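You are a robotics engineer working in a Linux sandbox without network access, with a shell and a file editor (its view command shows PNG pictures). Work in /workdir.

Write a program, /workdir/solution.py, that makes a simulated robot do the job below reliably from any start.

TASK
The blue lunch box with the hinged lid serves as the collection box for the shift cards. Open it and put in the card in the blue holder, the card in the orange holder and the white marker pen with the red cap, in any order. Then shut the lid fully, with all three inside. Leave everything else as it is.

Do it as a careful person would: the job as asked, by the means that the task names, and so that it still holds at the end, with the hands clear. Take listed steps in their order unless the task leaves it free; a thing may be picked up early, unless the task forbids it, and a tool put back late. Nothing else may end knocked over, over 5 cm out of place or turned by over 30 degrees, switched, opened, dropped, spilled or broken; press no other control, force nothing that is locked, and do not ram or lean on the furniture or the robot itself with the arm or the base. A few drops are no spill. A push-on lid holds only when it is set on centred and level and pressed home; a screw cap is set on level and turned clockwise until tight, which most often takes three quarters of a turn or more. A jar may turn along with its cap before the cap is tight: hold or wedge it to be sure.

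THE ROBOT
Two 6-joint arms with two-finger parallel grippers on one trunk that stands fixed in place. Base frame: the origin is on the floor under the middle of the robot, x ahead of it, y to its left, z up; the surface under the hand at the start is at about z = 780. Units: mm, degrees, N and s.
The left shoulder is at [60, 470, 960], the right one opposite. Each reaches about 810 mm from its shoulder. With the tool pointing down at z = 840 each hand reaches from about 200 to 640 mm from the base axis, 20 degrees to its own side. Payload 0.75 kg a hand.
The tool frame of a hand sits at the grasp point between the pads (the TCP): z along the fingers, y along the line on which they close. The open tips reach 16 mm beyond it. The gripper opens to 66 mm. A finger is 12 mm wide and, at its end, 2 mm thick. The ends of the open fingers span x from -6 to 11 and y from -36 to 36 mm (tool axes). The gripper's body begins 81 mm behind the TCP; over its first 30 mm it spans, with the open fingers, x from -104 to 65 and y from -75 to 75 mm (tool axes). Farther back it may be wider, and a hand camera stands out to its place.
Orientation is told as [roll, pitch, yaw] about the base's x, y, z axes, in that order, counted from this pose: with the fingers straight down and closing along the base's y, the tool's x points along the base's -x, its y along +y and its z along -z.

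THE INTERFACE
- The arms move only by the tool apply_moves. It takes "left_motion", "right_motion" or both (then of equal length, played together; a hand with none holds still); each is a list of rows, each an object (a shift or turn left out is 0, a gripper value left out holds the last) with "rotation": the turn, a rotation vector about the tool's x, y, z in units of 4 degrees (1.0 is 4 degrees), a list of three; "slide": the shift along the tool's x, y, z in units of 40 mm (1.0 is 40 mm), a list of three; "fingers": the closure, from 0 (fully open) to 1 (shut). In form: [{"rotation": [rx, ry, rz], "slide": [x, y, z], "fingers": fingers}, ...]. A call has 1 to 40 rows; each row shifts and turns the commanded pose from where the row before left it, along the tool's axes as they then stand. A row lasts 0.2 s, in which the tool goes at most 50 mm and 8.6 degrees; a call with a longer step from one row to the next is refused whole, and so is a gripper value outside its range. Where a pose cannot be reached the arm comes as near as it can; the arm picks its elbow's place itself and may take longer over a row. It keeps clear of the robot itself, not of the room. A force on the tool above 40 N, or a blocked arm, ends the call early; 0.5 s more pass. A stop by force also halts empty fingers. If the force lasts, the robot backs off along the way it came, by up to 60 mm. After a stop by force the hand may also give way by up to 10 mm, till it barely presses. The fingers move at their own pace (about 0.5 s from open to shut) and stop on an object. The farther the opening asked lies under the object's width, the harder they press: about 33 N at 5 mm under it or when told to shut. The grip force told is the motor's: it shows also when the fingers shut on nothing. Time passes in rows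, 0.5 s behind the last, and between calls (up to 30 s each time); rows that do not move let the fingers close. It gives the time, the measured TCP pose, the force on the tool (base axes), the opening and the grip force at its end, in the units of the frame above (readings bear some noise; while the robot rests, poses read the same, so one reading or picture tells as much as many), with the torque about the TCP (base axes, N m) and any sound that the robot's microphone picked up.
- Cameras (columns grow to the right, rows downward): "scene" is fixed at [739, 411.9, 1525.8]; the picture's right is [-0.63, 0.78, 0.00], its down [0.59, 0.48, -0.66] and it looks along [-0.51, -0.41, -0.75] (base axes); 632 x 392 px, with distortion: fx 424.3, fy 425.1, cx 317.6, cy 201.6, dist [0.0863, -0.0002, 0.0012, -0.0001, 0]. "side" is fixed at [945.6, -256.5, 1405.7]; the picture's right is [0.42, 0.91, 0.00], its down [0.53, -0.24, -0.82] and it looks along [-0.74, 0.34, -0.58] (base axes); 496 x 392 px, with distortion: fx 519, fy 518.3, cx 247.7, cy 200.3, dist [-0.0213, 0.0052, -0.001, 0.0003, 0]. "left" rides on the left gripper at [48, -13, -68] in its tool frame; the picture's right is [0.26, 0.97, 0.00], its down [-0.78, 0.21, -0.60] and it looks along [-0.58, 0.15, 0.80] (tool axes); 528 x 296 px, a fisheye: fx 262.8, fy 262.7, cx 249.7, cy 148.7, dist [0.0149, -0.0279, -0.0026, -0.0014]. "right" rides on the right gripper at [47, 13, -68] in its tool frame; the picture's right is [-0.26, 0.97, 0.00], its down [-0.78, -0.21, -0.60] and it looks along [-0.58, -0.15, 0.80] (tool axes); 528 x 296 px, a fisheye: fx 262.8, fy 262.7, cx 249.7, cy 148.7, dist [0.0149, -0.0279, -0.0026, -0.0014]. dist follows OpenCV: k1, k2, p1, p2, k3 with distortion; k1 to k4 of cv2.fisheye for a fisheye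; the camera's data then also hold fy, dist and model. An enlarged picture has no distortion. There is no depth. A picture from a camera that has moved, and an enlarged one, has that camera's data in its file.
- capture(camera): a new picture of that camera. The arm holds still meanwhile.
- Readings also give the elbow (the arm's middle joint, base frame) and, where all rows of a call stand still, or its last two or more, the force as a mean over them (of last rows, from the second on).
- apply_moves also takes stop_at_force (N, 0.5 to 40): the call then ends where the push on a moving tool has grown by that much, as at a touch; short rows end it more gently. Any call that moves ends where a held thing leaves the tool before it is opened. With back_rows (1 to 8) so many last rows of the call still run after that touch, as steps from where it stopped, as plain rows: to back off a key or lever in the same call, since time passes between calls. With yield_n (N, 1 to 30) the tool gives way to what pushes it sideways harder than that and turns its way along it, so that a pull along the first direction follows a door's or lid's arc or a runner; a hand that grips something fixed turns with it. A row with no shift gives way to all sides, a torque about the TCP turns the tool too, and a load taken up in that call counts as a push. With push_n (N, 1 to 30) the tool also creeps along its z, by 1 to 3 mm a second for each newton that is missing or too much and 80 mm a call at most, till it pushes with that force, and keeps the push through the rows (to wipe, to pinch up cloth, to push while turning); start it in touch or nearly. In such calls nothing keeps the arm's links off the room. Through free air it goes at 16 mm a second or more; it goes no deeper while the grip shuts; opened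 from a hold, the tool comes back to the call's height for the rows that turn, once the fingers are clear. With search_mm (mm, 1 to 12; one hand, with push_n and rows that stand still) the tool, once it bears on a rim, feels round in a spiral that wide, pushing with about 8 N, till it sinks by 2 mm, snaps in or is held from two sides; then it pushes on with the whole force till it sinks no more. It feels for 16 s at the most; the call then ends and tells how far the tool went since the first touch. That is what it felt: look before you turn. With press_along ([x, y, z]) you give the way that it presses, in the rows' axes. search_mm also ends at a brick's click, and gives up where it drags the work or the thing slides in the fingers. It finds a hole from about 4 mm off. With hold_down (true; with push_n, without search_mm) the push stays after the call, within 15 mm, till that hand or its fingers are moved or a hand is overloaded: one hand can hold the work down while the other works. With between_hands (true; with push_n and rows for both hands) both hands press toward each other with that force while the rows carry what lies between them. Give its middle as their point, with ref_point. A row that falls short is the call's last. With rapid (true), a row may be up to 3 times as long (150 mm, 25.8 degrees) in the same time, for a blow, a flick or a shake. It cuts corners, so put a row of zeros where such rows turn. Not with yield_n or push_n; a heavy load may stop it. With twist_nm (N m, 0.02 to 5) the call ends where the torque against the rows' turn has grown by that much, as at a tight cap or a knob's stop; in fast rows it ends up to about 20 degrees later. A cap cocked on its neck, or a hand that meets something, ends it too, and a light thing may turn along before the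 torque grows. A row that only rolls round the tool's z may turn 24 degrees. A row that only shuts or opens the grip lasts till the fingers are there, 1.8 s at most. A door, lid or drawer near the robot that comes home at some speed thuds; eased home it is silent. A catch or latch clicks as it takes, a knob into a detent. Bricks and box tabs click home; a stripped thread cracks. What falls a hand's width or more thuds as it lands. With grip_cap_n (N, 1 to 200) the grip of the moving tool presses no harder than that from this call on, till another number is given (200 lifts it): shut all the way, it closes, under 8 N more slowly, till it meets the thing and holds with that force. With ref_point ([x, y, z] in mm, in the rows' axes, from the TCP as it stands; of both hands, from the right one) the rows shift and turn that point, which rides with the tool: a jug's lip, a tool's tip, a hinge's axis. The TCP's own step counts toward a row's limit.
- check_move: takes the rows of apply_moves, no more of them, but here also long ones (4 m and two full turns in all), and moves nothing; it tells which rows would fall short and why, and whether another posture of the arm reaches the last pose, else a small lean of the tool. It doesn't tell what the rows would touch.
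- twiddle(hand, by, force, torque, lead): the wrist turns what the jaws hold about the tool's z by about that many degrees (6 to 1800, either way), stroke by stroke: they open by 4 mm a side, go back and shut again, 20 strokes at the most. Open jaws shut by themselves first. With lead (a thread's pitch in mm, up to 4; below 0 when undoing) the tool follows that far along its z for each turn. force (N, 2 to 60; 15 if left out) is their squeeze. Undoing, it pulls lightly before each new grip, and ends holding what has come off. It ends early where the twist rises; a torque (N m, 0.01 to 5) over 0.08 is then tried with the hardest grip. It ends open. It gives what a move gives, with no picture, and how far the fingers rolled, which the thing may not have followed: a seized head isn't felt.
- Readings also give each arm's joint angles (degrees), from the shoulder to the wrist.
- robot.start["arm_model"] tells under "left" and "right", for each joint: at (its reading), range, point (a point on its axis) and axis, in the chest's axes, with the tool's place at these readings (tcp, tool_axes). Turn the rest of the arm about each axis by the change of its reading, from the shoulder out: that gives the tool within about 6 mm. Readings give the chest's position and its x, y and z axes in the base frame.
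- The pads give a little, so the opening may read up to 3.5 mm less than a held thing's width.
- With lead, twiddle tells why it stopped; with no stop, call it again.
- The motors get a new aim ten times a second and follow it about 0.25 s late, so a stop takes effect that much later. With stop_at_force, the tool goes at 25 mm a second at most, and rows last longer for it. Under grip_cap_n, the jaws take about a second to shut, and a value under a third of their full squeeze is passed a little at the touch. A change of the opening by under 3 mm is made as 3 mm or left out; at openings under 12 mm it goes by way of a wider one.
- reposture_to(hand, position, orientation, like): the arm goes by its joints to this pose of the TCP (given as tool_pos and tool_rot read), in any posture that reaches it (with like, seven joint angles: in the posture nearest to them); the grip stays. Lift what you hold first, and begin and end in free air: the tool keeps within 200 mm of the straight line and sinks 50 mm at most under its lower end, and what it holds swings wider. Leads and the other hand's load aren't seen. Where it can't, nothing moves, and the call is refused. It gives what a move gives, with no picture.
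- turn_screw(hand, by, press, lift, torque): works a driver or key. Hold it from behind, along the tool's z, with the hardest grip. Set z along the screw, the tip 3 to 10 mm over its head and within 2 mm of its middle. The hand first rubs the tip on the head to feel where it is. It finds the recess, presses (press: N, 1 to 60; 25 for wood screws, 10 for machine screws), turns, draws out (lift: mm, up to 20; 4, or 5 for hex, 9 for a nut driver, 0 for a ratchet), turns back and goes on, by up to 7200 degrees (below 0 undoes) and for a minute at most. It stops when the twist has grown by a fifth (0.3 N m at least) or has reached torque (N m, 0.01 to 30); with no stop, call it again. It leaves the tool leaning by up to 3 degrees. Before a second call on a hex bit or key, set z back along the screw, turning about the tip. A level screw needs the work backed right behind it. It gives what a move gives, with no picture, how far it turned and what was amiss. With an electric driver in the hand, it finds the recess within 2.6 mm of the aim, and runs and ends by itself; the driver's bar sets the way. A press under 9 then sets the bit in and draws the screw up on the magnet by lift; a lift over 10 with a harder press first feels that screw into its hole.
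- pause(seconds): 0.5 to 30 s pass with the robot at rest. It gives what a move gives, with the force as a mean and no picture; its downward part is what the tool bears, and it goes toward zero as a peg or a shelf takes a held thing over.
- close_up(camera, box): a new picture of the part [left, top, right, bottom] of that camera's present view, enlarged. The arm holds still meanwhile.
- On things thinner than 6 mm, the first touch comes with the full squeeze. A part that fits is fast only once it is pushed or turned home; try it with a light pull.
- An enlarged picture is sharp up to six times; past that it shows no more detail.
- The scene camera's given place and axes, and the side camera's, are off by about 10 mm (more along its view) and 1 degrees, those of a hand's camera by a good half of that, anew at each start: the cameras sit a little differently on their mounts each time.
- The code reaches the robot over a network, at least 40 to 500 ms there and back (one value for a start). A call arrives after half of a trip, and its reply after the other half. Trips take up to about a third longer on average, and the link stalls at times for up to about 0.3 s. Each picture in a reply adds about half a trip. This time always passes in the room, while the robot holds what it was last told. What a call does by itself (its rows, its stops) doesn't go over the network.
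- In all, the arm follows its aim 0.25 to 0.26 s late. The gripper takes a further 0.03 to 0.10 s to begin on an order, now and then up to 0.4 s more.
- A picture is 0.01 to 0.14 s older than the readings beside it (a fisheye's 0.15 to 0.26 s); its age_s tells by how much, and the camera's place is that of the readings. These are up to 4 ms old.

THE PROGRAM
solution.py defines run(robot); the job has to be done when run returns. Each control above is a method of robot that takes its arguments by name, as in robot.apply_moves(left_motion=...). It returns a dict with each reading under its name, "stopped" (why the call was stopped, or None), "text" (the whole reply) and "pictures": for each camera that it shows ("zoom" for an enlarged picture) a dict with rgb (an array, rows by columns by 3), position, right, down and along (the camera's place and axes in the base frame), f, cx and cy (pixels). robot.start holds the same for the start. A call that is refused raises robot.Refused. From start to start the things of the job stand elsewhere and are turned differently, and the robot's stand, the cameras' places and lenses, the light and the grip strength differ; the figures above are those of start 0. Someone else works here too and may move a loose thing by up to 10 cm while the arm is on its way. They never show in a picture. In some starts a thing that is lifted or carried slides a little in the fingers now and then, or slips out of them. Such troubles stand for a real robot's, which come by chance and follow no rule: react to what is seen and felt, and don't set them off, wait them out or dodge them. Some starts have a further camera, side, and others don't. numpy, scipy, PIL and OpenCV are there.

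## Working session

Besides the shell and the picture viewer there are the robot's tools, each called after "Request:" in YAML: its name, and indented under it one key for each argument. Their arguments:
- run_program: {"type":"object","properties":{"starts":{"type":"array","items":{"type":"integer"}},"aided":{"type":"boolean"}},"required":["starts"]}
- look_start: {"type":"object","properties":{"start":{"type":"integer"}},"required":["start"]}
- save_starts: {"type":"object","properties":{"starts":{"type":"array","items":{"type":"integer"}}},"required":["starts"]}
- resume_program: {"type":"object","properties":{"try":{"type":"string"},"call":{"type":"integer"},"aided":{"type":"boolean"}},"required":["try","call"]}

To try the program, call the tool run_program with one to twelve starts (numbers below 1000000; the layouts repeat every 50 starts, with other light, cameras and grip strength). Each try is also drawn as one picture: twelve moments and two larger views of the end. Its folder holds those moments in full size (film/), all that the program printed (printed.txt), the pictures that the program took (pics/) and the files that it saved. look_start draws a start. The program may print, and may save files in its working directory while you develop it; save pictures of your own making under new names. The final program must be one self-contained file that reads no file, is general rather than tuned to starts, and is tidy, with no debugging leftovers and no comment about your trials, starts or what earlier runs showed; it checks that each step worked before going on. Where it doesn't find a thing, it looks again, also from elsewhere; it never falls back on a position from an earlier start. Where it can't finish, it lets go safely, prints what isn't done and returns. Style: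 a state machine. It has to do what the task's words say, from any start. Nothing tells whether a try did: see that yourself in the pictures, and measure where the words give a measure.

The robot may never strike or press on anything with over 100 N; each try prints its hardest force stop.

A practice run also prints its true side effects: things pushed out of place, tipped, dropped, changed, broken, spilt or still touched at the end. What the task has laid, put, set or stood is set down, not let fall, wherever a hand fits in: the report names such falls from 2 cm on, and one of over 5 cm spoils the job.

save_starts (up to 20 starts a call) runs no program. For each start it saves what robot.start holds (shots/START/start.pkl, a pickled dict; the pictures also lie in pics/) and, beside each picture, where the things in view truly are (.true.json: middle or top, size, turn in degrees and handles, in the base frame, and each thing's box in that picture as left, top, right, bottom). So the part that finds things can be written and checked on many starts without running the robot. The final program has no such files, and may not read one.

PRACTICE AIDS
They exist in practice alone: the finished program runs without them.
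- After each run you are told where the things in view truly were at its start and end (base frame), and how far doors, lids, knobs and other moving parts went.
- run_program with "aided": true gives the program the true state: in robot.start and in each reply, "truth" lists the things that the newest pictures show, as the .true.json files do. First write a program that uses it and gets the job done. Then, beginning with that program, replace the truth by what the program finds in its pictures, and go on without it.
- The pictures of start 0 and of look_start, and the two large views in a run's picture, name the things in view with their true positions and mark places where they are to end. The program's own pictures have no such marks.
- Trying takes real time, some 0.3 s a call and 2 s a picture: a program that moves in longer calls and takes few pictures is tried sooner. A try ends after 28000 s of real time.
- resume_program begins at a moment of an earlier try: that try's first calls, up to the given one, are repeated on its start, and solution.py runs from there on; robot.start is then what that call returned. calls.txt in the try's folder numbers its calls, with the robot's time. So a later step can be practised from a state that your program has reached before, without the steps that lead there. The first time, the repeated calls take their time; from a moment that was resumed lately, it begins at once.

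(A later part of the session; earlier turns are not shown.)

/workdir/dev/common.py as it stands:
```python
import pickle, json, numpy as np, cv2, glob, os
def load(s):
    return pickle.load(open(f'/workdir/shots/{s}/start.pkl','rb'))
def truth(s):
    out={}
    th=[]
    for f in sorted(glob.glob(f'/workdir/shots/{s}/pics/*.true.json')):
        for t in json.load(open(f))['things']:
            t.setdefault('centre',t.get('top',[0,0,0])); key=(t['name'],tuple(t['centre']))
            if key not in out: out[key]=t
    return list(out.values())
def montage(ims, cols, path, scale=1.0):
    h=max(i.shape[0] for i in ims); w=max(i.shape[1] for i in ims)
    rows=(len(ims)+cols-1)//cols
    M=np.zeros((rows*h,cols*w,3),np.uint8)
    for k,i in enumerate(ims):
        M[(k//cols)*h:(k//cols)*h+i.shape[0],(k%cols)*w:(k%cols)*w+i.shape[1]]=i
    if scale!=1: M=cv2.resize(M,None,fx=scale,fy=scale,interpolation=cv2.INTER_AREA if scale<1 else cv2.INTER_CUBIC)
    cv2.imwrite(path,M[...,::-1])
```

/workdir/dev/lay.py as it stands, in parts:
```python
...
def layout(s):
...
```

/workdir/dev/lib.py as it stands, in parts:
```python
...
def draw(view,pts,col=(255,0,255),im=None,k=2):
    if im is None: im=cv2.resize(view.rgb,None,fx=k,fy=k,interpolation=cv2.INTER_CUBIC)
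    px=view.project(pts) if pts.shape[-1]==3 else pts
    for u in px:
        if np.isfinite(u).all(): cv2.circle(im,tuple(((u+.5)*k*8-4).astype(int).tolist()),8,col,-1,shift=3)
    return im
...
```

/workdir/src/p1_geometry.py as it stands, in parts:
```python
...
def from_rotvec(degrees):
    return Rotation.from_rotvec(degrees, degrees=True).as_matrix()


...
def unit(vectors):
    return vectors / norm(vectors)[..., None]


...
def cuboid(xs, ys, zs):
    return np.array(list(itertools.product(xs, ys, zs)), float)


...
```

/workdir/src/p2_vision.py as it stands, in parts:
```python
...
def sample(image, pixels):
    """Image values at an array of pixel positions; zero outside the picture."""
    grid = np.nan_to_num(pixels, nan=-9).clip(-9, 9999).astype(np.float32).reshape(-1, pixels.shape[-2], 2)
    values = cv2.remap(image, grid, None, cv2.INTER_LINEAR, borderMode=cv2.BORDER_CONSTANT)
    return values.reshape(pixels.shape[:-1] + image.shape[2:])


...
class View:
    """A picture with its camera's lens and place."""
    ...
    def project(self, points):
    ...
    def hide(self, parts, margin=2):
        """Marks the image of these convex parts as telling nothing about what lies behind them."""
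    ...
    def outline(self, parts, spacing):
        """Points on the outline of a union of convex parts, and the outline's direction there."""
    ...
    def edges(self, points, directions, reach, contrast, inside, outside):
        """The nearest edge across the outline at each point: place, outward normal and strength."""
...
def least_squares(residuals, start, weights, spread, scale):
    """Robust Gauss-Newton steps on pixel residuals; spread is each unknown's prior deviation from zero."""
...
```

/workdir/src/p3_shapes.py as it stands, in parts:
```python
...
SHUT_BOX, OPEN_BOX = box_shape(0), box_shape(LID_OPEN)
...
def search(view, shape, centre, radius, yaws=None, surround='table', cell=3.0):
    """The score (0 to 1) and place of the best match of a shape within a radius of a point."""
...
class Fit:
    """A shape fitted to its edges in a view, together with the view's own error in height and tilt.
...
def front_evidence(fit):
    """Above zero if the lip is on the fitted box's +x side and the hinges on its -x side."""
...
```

View /workdir/tmp/m3.png

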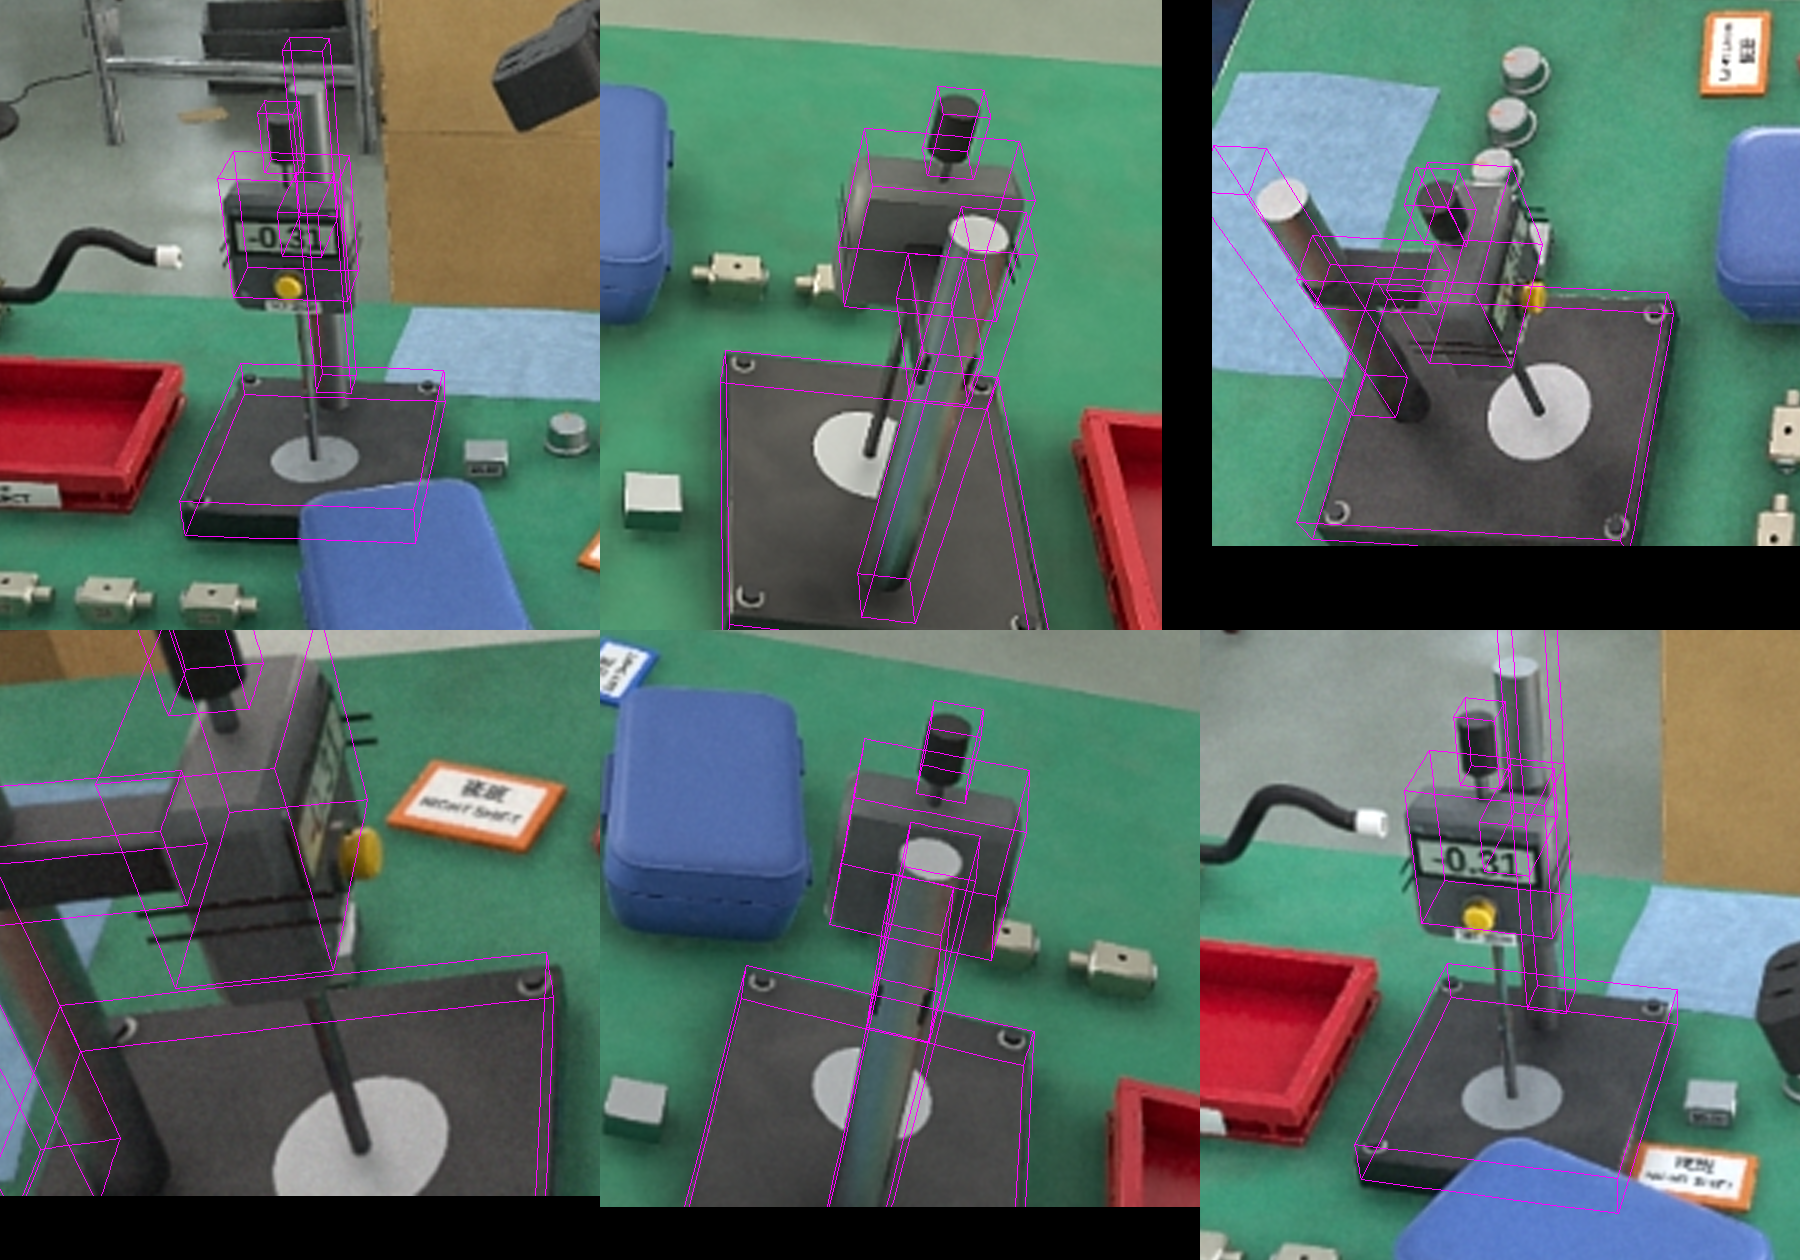

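View /workdir/tmp/m4.png

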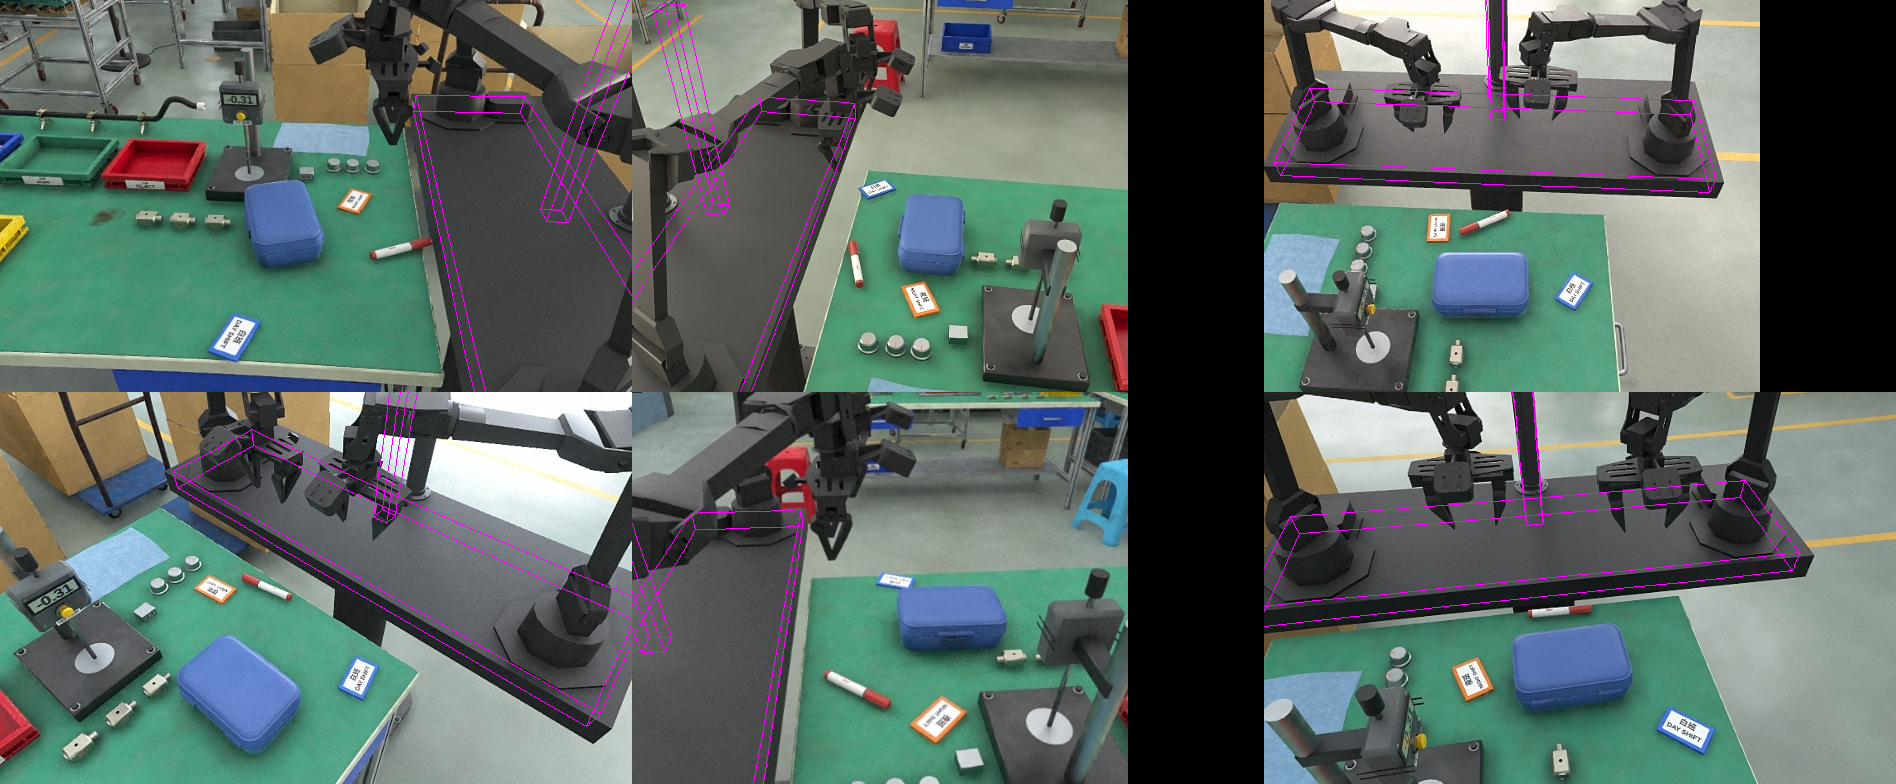

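```bash
cd /workdir; cat >> src/p3_shapes.py <<'E'


# ---------------------------------------------------------------- the hand and its camera

OPEN_WIDTH = 66.0
TIP = np.array([4.2, 0.0, 16.0])


def finger_corners(side, width, back):
    """The four corners of a finger's section, `back` mm behind its tip, in tool axes."""
    outer = width / 2 + 0.3 + min(0.46 * back, 27.5)
    inner = width / 2 + 0.08 * back
    return cuboid((-0.9 - min(0.34 * back, 25), 9.3 + min(0.22 * back, 20)), (side * inner, side * outer), (16 - back,))


def finger_parts(width):
    return [np.vstack([finger_corners(side, width, back) for back in backs])
            for side in (1, -1) for backs in ((0, 30), (30, 58))]


def finger_edges():
    """The straight edges of the open fingers that the hand camera sees: points and directions."""
    points, directions = [], []
    for side in (1, -1):
        near, far = np.array([9.3, side * 33.16, 16]), np.array([-0.95, side * 33.0, 16])
        ridge, pad = np.array([0.198, side * 0.451, -1]), np.array([-0.331, side * 0.083, -1])
        for start, end, count in ((near + 24 * ridge, near + ridge, 14),
                                  (0.8 * near + 0.2 * far, 0.2 * near + 0.8 * far, 6),
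                                  (far + 1.5 * pad, far + 30 * pad, 14)):
            points.append(np.linspace(start, end, count))
            directions.append(np.tile(-side * unit(end - start), (count, 1)))
    return np.vstack(points), np.vstack(directions)


def calibrate_mount(view):
    """Corrects a hand camera's place (given in tool axes) by the open fingers that it shows.

    Returns the share of the fingers' edges that was found.
    """
    points, directions = finger_edges()
    pixels, dark = view.project(points), view.maps['dark']
    tangents = unit(view.project(points + 0.2 * directions) - pixels)
    across = 5 * np.column_stack([tangents[:, 1], -tangents[:, 0]])
    shifts = cuboid(np.arange(-18, 19, 2), np.arange(-16, 17, 2), np.arange(-24, 25, 3))
    pixels = view.project(points[::2] - shifts[:, None])
    scores = (sample(dark, pixels - across[::2]) * (1 - sample(dark, pixels + across[::2]))).mean(1)
    x = np.concatenate([shifts[scores.argmax()], np.zeros(3)])

    def as_seen(x):
        return (points - view.position - x[:3]) @ from_rotvec(x[3:]) + view.position

    for reach in (12, 7, 4, 3):
        found, normals, weights = view.edges(as_seen(x), directions, reach, view.maps['darkness'], dark, 1 - dark)
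        x, error, _ = least_squares(lambda x: ((view.project(as_seen(x)) - found) * normals).sum(1),
                                    x, weights, np.array([5, 5, 7, 0.5, 0.5, 0.5]), reach / 3)
    view.position, view.axes = view.position + x[:3], from_rotvec(x[3:]) @ view.axes
    return float(np.mean(weights * (np.abs(error) < 1.5)))
E
cd dev; cat >> lib.py <<'E'
def rpy(r): return Rotation.from_euler('xyz',r,degrees=True).as_matrix()@DOWN
def handview(S,h,pic=None):
    v=View(pic or S['pictures'][h]); p=np.array(S[h+'_tool_pos']); R=rpy(S[h+'_tool_rot'])
    v.position=R.T@(v.position-p); v.axes=R.T@v.axes; q=calibrate_mount(v); v.hide(finger_parts(66))
    v.position=p+R@v.position; v.axes=R@v.axes; return v,p,R,q
E
cat > t_hand.py <<'E'
from lib import *
ims=[]
for s in range(40):
    S=load(s); L=layout(s); line=f'{s:2d}'
    for h in HANDS:
        v,p,R,q=handview(S,h)
        sc,pl=search(v,SHUT_BOX,L['box'],90,L['box'][2]+np.arange(-10,11,5),cell=4)
        F=Fit(v,SHUT_BOX,pl,p,4,10,slack=20); e=F.place-L['box']
        line+=f' | q{q:.2f} sc{sc:.2f} su{F.support:.2f} '+(f'e{np.round(e,1)} t{np.round(F.x[3:],1)} sd{np.round(F.deviation[[0,3,4,5]],1)} fr{front_evidence(F):.2f}' if F.support>.4 else '')
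        if s<6: ims.append(draw(v,v.outline([F.as_seen(F.x,P) for _,P in SHUT_BOX.patches],4)[0],k=1)*(0.5+0.5*v.seen[...,None]))
    print(line)
montage(ims,4,'/workdir/tmp/m3.png',.9)
E
python t_hand.py
```

```text
 0 | q1.00 sc0.53 su0.93 e[ 1.2 15.1  2.2] t[-2.6  3.6  2.4] sd[3.7 0.8 0.9 5. ] fr0.10 | q0.97 sc0.40 su0.43 e[-15.1   7.8   3.9] t[-0.  -0.4  0.9] sd[6.3 1.6 1.6 9. ] fr0.00
 1 | q1.00 sc0.49 su0.59 e[-4.5  0.7  3.3] t[ 2.9  1.2 -1.6] sd[7.8 1.  1.9 4.7] fr0.36 | q0.97 sc0.59 su0.74 e[-8.2 -6.4  2.1] t[ 0.5 -1.  -1.6] sd[8.  0.9 1.7 4.6] fr0.18
 2 | q1.00 sc0.59 su0.58 e[-1.6  3.4  0.8] t[ 0.3  2.2 -1.4] sd[3.  1.2 1.  7.6] fr0.41 | q0.98 sc0.59 su0.56 e[ 2.2 -8.3  0.4] t[ 1.4  1.4 -1.1] sd[3.4 1.1 1.2 9.3] fr0.32
 3 | q1.00 sc0.35 su0.36  | q1.00 sc0.44 su0.51 e[-7.5  8.7  0.7] t[-0.9  2.2 -2.5] sd[8.3 1.5 1.7 8.3] fr0.03
 4 | q0.99 sc0.40 su0.68 e[11.  10.2  2.9] t[-0.4  1.9 -4.6] sd[9.6 1.8 1.7 6.2] fr-0.15 | q0.97 sc0.40 su0.52 e[-14.2  26.    5.4] t[-1.2  2.9 -0.4] sd[5.6 1.7 1.3 6.5] fr0.02
 5 | q0.99 sc0.66 su0.76 e[-1.8 10.3  4.2] t[ 0.8 -2.1 -3.1] sd[6.2 1.  1.3 2.9] fr0.33 | q0.94 sc0.62 su0.61 e[-8.9 -4.1 -1.7] t[ 0.4  0.2 -0.8] sd[9.5 1.3 2.3 5. ] fr0.60
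 6 | q1.00 sc0.55 su0.52 e[ 1.4  9.5 -1.4] t[-2.1 -0.5  0.7] sd[11.9  1.4  2.5  6.3] fr-0.13 | q0.96 sc0.54 su0.62 e[-10.2  -3.5   1.4] t[ 0.3 -0.8 -4.9] sd[5.1 0.8 1.1 2.9] fr0.31
 7 | q1.00 sc0.58 su0.73 e[-8.5 -2.4 -0.1] t[ 1.4  0.1 -2.5] sd[7.8 0.9 1.7 4.6] fr0.07 | q1.00 sc0.64 su0.68 e[ 0.9  1.2 -2.7] t[-0.2  3.6 -0.9] sd[4.  1.8 0.9 7.3] fr0.30
 8 | q1.00 sc0.69 su0.68 e[-11.1 -11.4  -3.1] t[ 2.  -1.6 -1.9] sd[3.4 1.2 0.9 4.3] fr0.45 | q0.99 sc0.41 su0.46 e[ 5.2 -6.4 -0.7] t[-1.6  1.7 -3.9] sd[7.6 1.3 1.5 8.4] fr0.34
 9 | q1.00 sc0.35 su0.30  | q1.00 sc0.53 su0.57 e[-2.9 -2.6  3.3] t[ 0.5  0.5 -4.3] sd[8.1 1.4 1.6 7.7] fr0.37
10 | q1.00 sc0.51 su0.67 e[-9.9 11.8  1.9] t[-1.1 -0.   1.8] sd[5.6 1.2 1.2 4.8] fr0.02 | q0.94 sc0.53 su0.54 e[  0.9 -15.5  -0.3] t[2.5 0.1 0.4] sd[7.5 1.2 1.8 8.1] fr0.22
11 | q1.00 sc0.43 su0.58 e[2.9 1.8 2. ] t[-0.1  0.8 -2.6] sd[5.4 1.6 1.2 4.9] fr0.48 | q0.97 sc0.59 su0.76 e[-5.1  0.3  5. ] t[1.2 0.7 1.2] sd[3.6 1.2 0.8 4.1] fr0.12
12 | q1.00 sc0.54 su0.66 e[-1.6 -3.1 -1.1] t[-0.2  1.7 -1.5] sd[4.8 1.4 1.  5.8] fr0.53 | q1.00 sc0.27 su0.24 
13 | q1.00 sc0.43 su0.63 e[-5.2  9.4 -0.3] t[-0.9 -0.6  3.1] sd[6.6 1.2 1.4 7. ] fr0.22 | q1.00 sc0.55 su0.72 e[-7.7  0.4  1.1] t[-1.7 -0.2 -3.7] sd[9.6 1.  1.7 4.7] fr-0.01
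14 | q0.99 sc0.47 su0.53 e[-1.5 -4.4  0.9] t[ 2.2  2.3 -4.6] sd[8.2 1.3 1.9 8.5] fr-0.05 | q0.88 sc0.52 su0.73 e[  8.6 -26.4  -2.4] t[2.5 0.2 1.8] sd[9.  1.  1.7 6.4] fr0.11
15 | q1.00 sc0.52 su0.42 e[-10.1 -38.1   1. ] t[ 1.5  2.3 -2. ] sd[4.5 1.3 1.1 9.3] fr0.48 | q0.91 sc0.46 su0.69 e[-0.6  4.4 -0.8] t[-0.9  1.3 -2.2] sd[7.3 1.1 1.6 5.5] fr0.05
16 | q1.00 sc0.39 su0.42 e[-8.7 -1.8  1.2] t[-0.3 -0.7  1.2] sd[6.  1.7 1.6 9. ] fr0.00 | q1.00 sc0.42 su0.50 e[-4.2 -2.1  1.6] t[1.7 1.  0.7] sd[8.3 1.4 1.6 7.4] fr0.12
17 | q0.98 sc0.39 su0.31  | q0.89 sc0.34 su0.52 e[ -0.1 -14.    0. ] t[-1.7 -1.3 -0.9] sd[5.1 1.5 1.2 6.9] fr0.19
18 | q1.00 sc0.55 su0.61 e[ 9.5 15.4  1.6] t[ 0.2  1.3 -2.6] sd[10.7  1.5  2.   7.9] fr0.08 | q1.00 sc0.40 su0.61 e[-8.3 13.7  2.6] t[-0.3  3.2 -2.4] sd[5.9 1.4 1.3 6.4] fr0.16
19 | q1.00 sc0.53 su0.57 e[-0.6  1.8  0. ] t[-0.4  1.  -1.8] sd[7.4 1.2 1.8 8.6] fr0.08 | q1.00 sc0.36 su0.58 e[-7.  10.3  4.5] t[ 0.2  2.1 -1.3] sd[8.5 1.2 1.8 7. ] fr0.13
20 | q1.00 sc0.53 su0.73 e[2.  8.8 1.4] t[ 0.6  1.4 -0.9] sd[5.7 1.7 1.1 5.4] fr0.48 | q0.91 sc0.55 su0.64 e[-3.4 -2.2  1.2] t[ 0.4 -2.5 -4.8] sd[4.6 1.6 1.  4.5] fr0.23
21 | q1.00 sc0.53 su0.60 e[ 4.9 13.   1.9] t[-0.9  1.3 -3.7] sd[8.2 1.4 1.9 7.9] fr-0.01 | q0.95 sc0.46 su0.47 e[-11.2   5.9   1.5] t[-1.7 -0.3  0.2] sd[5.7 1.4 1.5 8.7] fr-0.02
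22 | q1.00 sc0.52 su0.73 e[-12.5   2.9  -0.8] t[ 1.4 -1.9  1.9] sd[7.3 1.1 1.6 6.2] fr0.16 | q0.99 sc0.43 su0.45 e[-3.6 -0.7  2.6] t[ 0.8  0.6 -1.8] sd[8.6 1.6 1.8 8.7] fr0.01
23 | q1.00 sc0.47 su0.50 e[-3.7  9.3  1. ] t[ 0.9 -0.2  0.4] sd[9.1 1.7 1.8 8.7] fr0.02 | q0.98 sc0.46 su0.50 e[-1.1 -6.9  0.1] t[ 0.6  1.4 -2.4] sd[5.9 1.2 1.6 9. ] fr-0.05
24 | q1.00 sc0.57 su0.75 e[0.9 0.4 4.5] t[-1.2  2.5 -3.1] sd[4.4 0.9 1.  2.8] fr0.50 | q0.98 sc0.56 su0.61 e[-15.9   3.8  -0.7] t[-2.9  0.4 -6.4] sd[10.3  1.1  2.   5.5] fr0.06
25 | q1.00 sc0.55 su0.72 e[-4.1  0.4 -0.3] t[-0.6  1.3 -0.4] sd[7.7 1.2 1.7 6.6] fr0.00 | q0.95 sc0.60 su0.76 e[-7.7 -6.6  1.6] t[ 1.3 -0.2  0.4] sd[7.3 1.2 1.6 6. ] fr0.13
26 | q1.00 sc0.52 su0.55 e[-1.  18.9  1.3] t[-0.1 -0.3  0.6] sd[8.7 1.4 1.7 8.7] fr-0.03 | q1.00 sc0.46 su0.48 e[-8.   2.7  0.6] t[-0.5  0.9 -1.3] sd[6.4 1.3 1.7 8.9] fr0.03
27 | q1.00 sc0.44 su0.46 e[-12.3 -19.5  -3.1] t[ 2.3  0.3 -0.4] sd[4.2 2.  1.  9.5] fr0.11 | q0.99 sc0.33 su0.33 
28 | q0.99 sc0.45 su0.70 e[-5.4  8.9  1.8] t[ 1.8 -0.2 -0.9] sd[7.2 1.3 1.6 6.4] fr0.02 | q1.00 sc0.54 su0.73 e[-10.3   2.5   0.6] t[-2.2 -1.1 -4.1] sd[7.  1.3 1.5 5. ] fr-0.10
29 | q1.00 sc0.54 su0.62 e[-10.1  -3.5  -1.7] t[ 3.  -3.1 -2.8] sd[4.1 1.6 1.  5.4] fr0.53 | q0.91 sc0.58 su0.56 e[  7.1 -18.   -1.9] t[ 0.5 -0.   0.3] sd[5.  1.  1.4 8.8] fr0.33
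30 | q1.00 sc0.49 su0.52 e[-7.2  0.5  1.1] t[-1.1 -0.2  0.5] sd[4.8 1.5 1.4 9.3] fr-0.12 | q1.00 sc0.45 su0.49 e[-4.1 -3.8 -0.3] t[-1.   1.4 -2.3] sd[5.6 1.3 1.6 9.1] fr-0.10
31 | q1.00 sc0.70 su0.79 e[-8.7 -1.2 -1.2] t[ 0.   0.4 -1.6] sd[9.8 0.9 1.7 4.5] fr0.17 | q0.86 sc0.52 su0.47 e[-22.3   7.    1.5] t[-0.6 -0.4 -0. ] sd[10.8  2.   2.3  8.6] fr0.27
32 | q1.00 sc0.59 su0.61 e[-4.  -9.3 -1.6] t[-0.5  0.9 -1.9] sd[9.3 1.8 1.8 6.2] fr-0.00 | q1.00 sc0.29 su0.35 
33 | q1.00 sc0.66 su0.83 e[ 1.9 -1.3 -2.4] t[-2.5  3.1 -2.4] sd[6.8 1.1 1.4 3.6] fr0.14 | q0.93 sc0.58 su0.63 e[-9.7  1.7  1.9] t[-1.6 -1.7 -6.2] sd[7.3 0.9 1.5 3. ] fr0.61
34 | q0.99 sc0.51 su0.53 e[-8.5 -3.5 -1.7] t[ 0.6  1.1 -1.1] sd[8.8 1.3 2.  7.6] fr0.06 | q0.90 sc0.27 su0.26 
35 | q1.00 sc0.63 su0.72 e[-2.7  0.3  0.2] t[ 0.3  0.9 -1. ] sd[10.7  1.   2.   5.1] fr0.04 | q1.00 sc0.54 su0.63 e[-3.1 -1.9 -3. ] t[-4.   0.4 -2.5] sd[3.8 1.2 0.9 4.8] fr0.56
36 | q1.00 sc0.40 su0.65 e[-5.9 -5.9  0.9] t[ 0.7  1.1 -4. ] sd[9.2 1.6 1.8 6.9] fr-0.00 | q1.00 sc0.18 su0.00 
37 | q1.00 sc0.46 su0.53 e[ 5.1 -4.4 -2.6] t[-0.9  2.6 -4.3] sd[9.9 1.6 1.9 8.1] fr0.14 | q0.99 sc0.37 su0.43 e[-12.    3.7   1.4] t[-1.9 -0.3  0.4] sd[8.8 1.5 1.9 7.5] fr0.02
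38 | q1.00 sc0.46 su0.63 e[ 6.2  3.  -1. ] t[-1.9  0.9 -4. ] sd[10.1  1.6  1.9  5.6] fr-0.14 | q1.00 sc0.55 su0.74 e[-18.7  14.8   4.2] t[-3.1 -1.6 -2.1] sd[5.8 1.1 1.3 5.3] fr0.03
39 | q1.00 sc0.60 su0.48 e[-6.  -1.2 -0.8] t[ 1.9  0.2 -0.5] sd[5.2 1.3 1.4 9.3] fr0.36 | q1.00 sc0.22 su0.00 
```

View /workdir/tmp/m3.png

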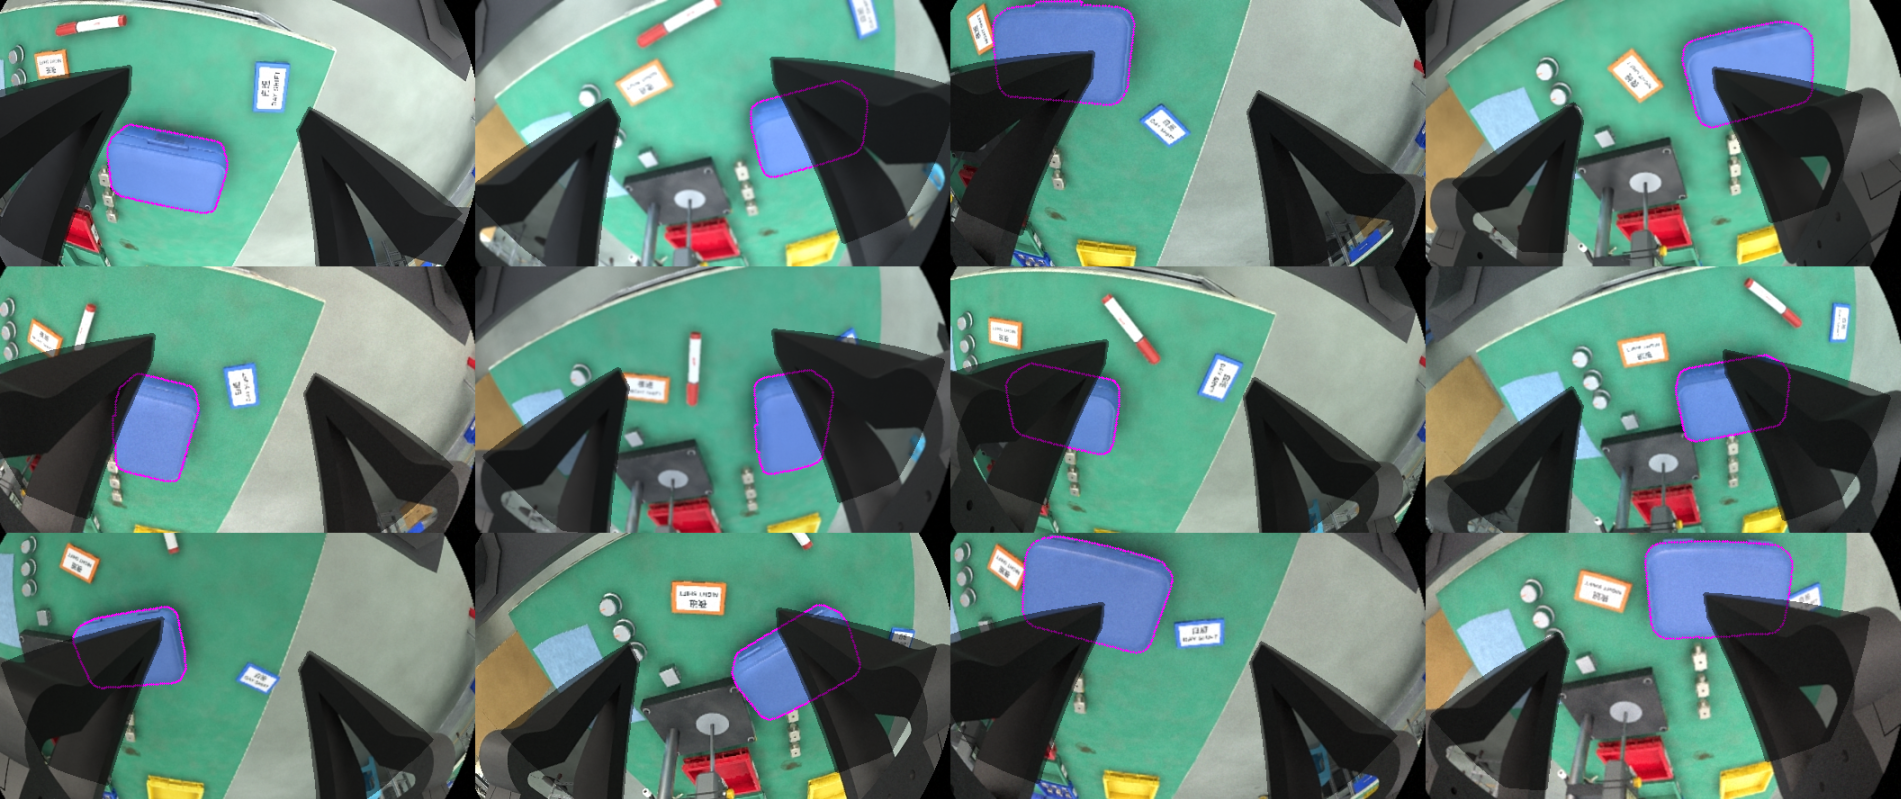

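```bash
cd /workdir; ls; ls src dev runs; cat src/p1_geometry.py
```

```text
dev
pics
runs
shots
solution.py
src
start0
tmp
dev:
arm0.py
colstat.py
common.py
exp010.py
explib.py
f1.py
f2.py
fitbox.py
fitfinger.py
g1.py
kin.py
lay.py
lib.py
mont.py
t_fixed.py
t_front.py
t_gauge.py
t_hand.py

runs:
002_start1
004_start0
005_start0
006_start0
007_start0
008_start0
008_start1
008_start2
009_start0
010_start0
011_start0
011_start1
011_start10
011_start11
011_start2
011_start3
011_start4
011_start5
011_start6
011_start7
011_start8
011_start9

src:
p1_geometry.py
p2_vision.py
p3_shapes.py
"""Put both shift cards and the marker pen into the lunch box, then shut it.

The fixed cameras give the layout, a planner picks arm and hand poses that are in reach
and clear of the room, and the hand cameras give the last millimetres before each contact.
Units are mm and degrees; poses are (position, rotation matrix) in the base frame.
"""
import itertools

import cv2
import numpy as np
from scipy.spatial.transform import Rotation

TABLE = 780.0
X, Y, Z = np.eye(3)
HANDS = ('left', 'right')
SIDE = {'left': 1, 'right': -1}
DOWN = np.diag([-1.0, 1.0, -1.0])


# ---------------------------------------------------------------- geometry

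def turn(axis, degrees):
    """Rotation matrices about a coordinate axis (0, 1 or 2), for one angle or many."""
    angle = np.radians(np.asarray(degrees, float))
    i, j = (axis + 1) % 3, (axis + 2) % 3
    matrix = np.zeros(angle.shape + (3, 3))
    matrix[..., axis, axis] = 1
    matrix[..., i, i] = matrix[..., j, j] = np.cos(angle)
    matrix[..., j, i] = np.sin(angle)
    matrix[..., i, j] = -np.sin(angle)
    return matrix


def from_rotvec(degrees):
    return Rotation.from_rotvec(degrees, degrees=True).as_matrix()


def to_rotvec(matrix):
    return Rotation.from_matrix(matrix).as_rotvec(degrees=True)


def wrap(degrees, period=360.0):
    return (degrees + period / 2) % period - period / 2


def norm(vectors):
    return np.linalg.norm(vectors, axis=-1)


def unit(vectors):
    return vectors / norm(vectors)[..., None]


def on_table(place, points):
    """Points of a thing that stands on the table at place = (x, y, yaw), in the base frame."""
    return np.asarray(points, float) @ turn(2, place[2]).T + [place[0], place[1], TABLE]


def in_place(place, points):
    """The reverse of on_table."""
    return (np.asarray(points, float) - [place[0], place[1], TABLE]) @ turn(2, place[2])


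def cuboid(xs, ys, zs):
    return np.array(list(itertools.product(xs, ys, zs)), float)


def rounded_ring(half_x, half_y, radius, z):
    angles = np.radians([quarter * 90 + step for quarter in range(4) for step in range(0, 91, 15)])
    corners = np.repeat([[1, 1], [-1, 1], [-1, -1], [1, -1]], 7, axis=0) * [half_x - radius, half_y - radius]
    xy = corners + radius * np.column_stack([np.cos(angles), np.sin(angles)])
    return np.column_stack([xy, np.full(len(xy), z)])


def rod(axis, ends, radius, centre):
    """A cylinder along a coordinate axis; centre holds the two other coordinates."""
    angles = np.radians(np.arange(0, 360, 22.5))
    disc = np.asarray(centre) + radius * np.column_stack([np.cos(angles), np.sin(angles)])
    return np.vstack([np.insert(disc, axis, end, axis=1) for end in ends])


# ---------------------------------------------------------------- arm kinematics

UPPER_ARM, FOREARM, HAND = np.hypot(300.0, 60.0), 300.0, 199.8
ELBOW_BEND = np.degrees(np.arctan2(60.0, 300.0))
JOINT_LOW = np.array([-170, -100, 20, -170, -100, -170.0])
JOINT_HIGH = np.array([170, 68, 170, 170, 122, 170.0])


def shoulder(hand):
    return np.array([60.0, 470.0 * SIDE[hand], 960.0])


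def forward(hand, joints):
    """TCP position, tool axes, elbow and wrist for one set of six joint angles or many."""
    q, side = np.moveaxis(np.asarray(joints, float), -1, 0), SIDE[hand]
    waist = turn(2, -side * q[0])
    elbow = shoulder(hand) + UPPER_ARM * (waist @ turn(1, q[1] + ELBOW_BEND))[..., 2]
    forearm = waist @ turn(1, q[1] + q[2])
    wrist = elbow + FOREARM * forearm[..., 2]
    axes = forearm @ turn(2, -side * q[3]) @ turn(1, q[4]) @ turn(2, -side * q[5])
    return wrist + HAND * axes[..., 2], axes, elbow, wrist


def inverse(hand, position, axes):
    """Joint angles, elbow up, for one pose or many; an arm that falls short comes out straight."""
    side = SIDE[hand]
    wrist = position - HAND * axes[..., 2] - shoulder(hand)
    x, y, z = np.moveaxis(wrist, -1, 0)
    cosine = (norm(wrist) ** 2 - UPPER_ARM ** 2 - FOREARM ** 2) / (2 * UPPER_ARM * FOREARM)
    bend = np.arccos(np.clip(cosine, -1, 1))
    lean = np.arctan2(np.hypot(x, y), z) - np.arctan2(FOREARM * np.sin(bend), UPPER_ARM + FOREARM * np.cos(bend))
    heading, lean, bend = np.degrees([np.arctan2(y, x), lean, bend])
    rest = np.swapaxes(turn(2, heading) @ turn(1, lean + bend), -1, -2) @ axes
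    roll = np.degrees(np.arctan2(rest[..., 1, 2], rest[..., 0, 2]))
    pitch = np.degrees(np.arccos(np.clip(rest[..., 2, 2], -1, 1)))
    spin = np.degrees(np.arctan2(rest[..., 2, 1], -rest[..., 2, 0]))
    return np.stack([-side * heading, lean - ELBOW_BEND, bend + ELBOW_BEND, -side * roll, pitch, -side * spin], -1)
```

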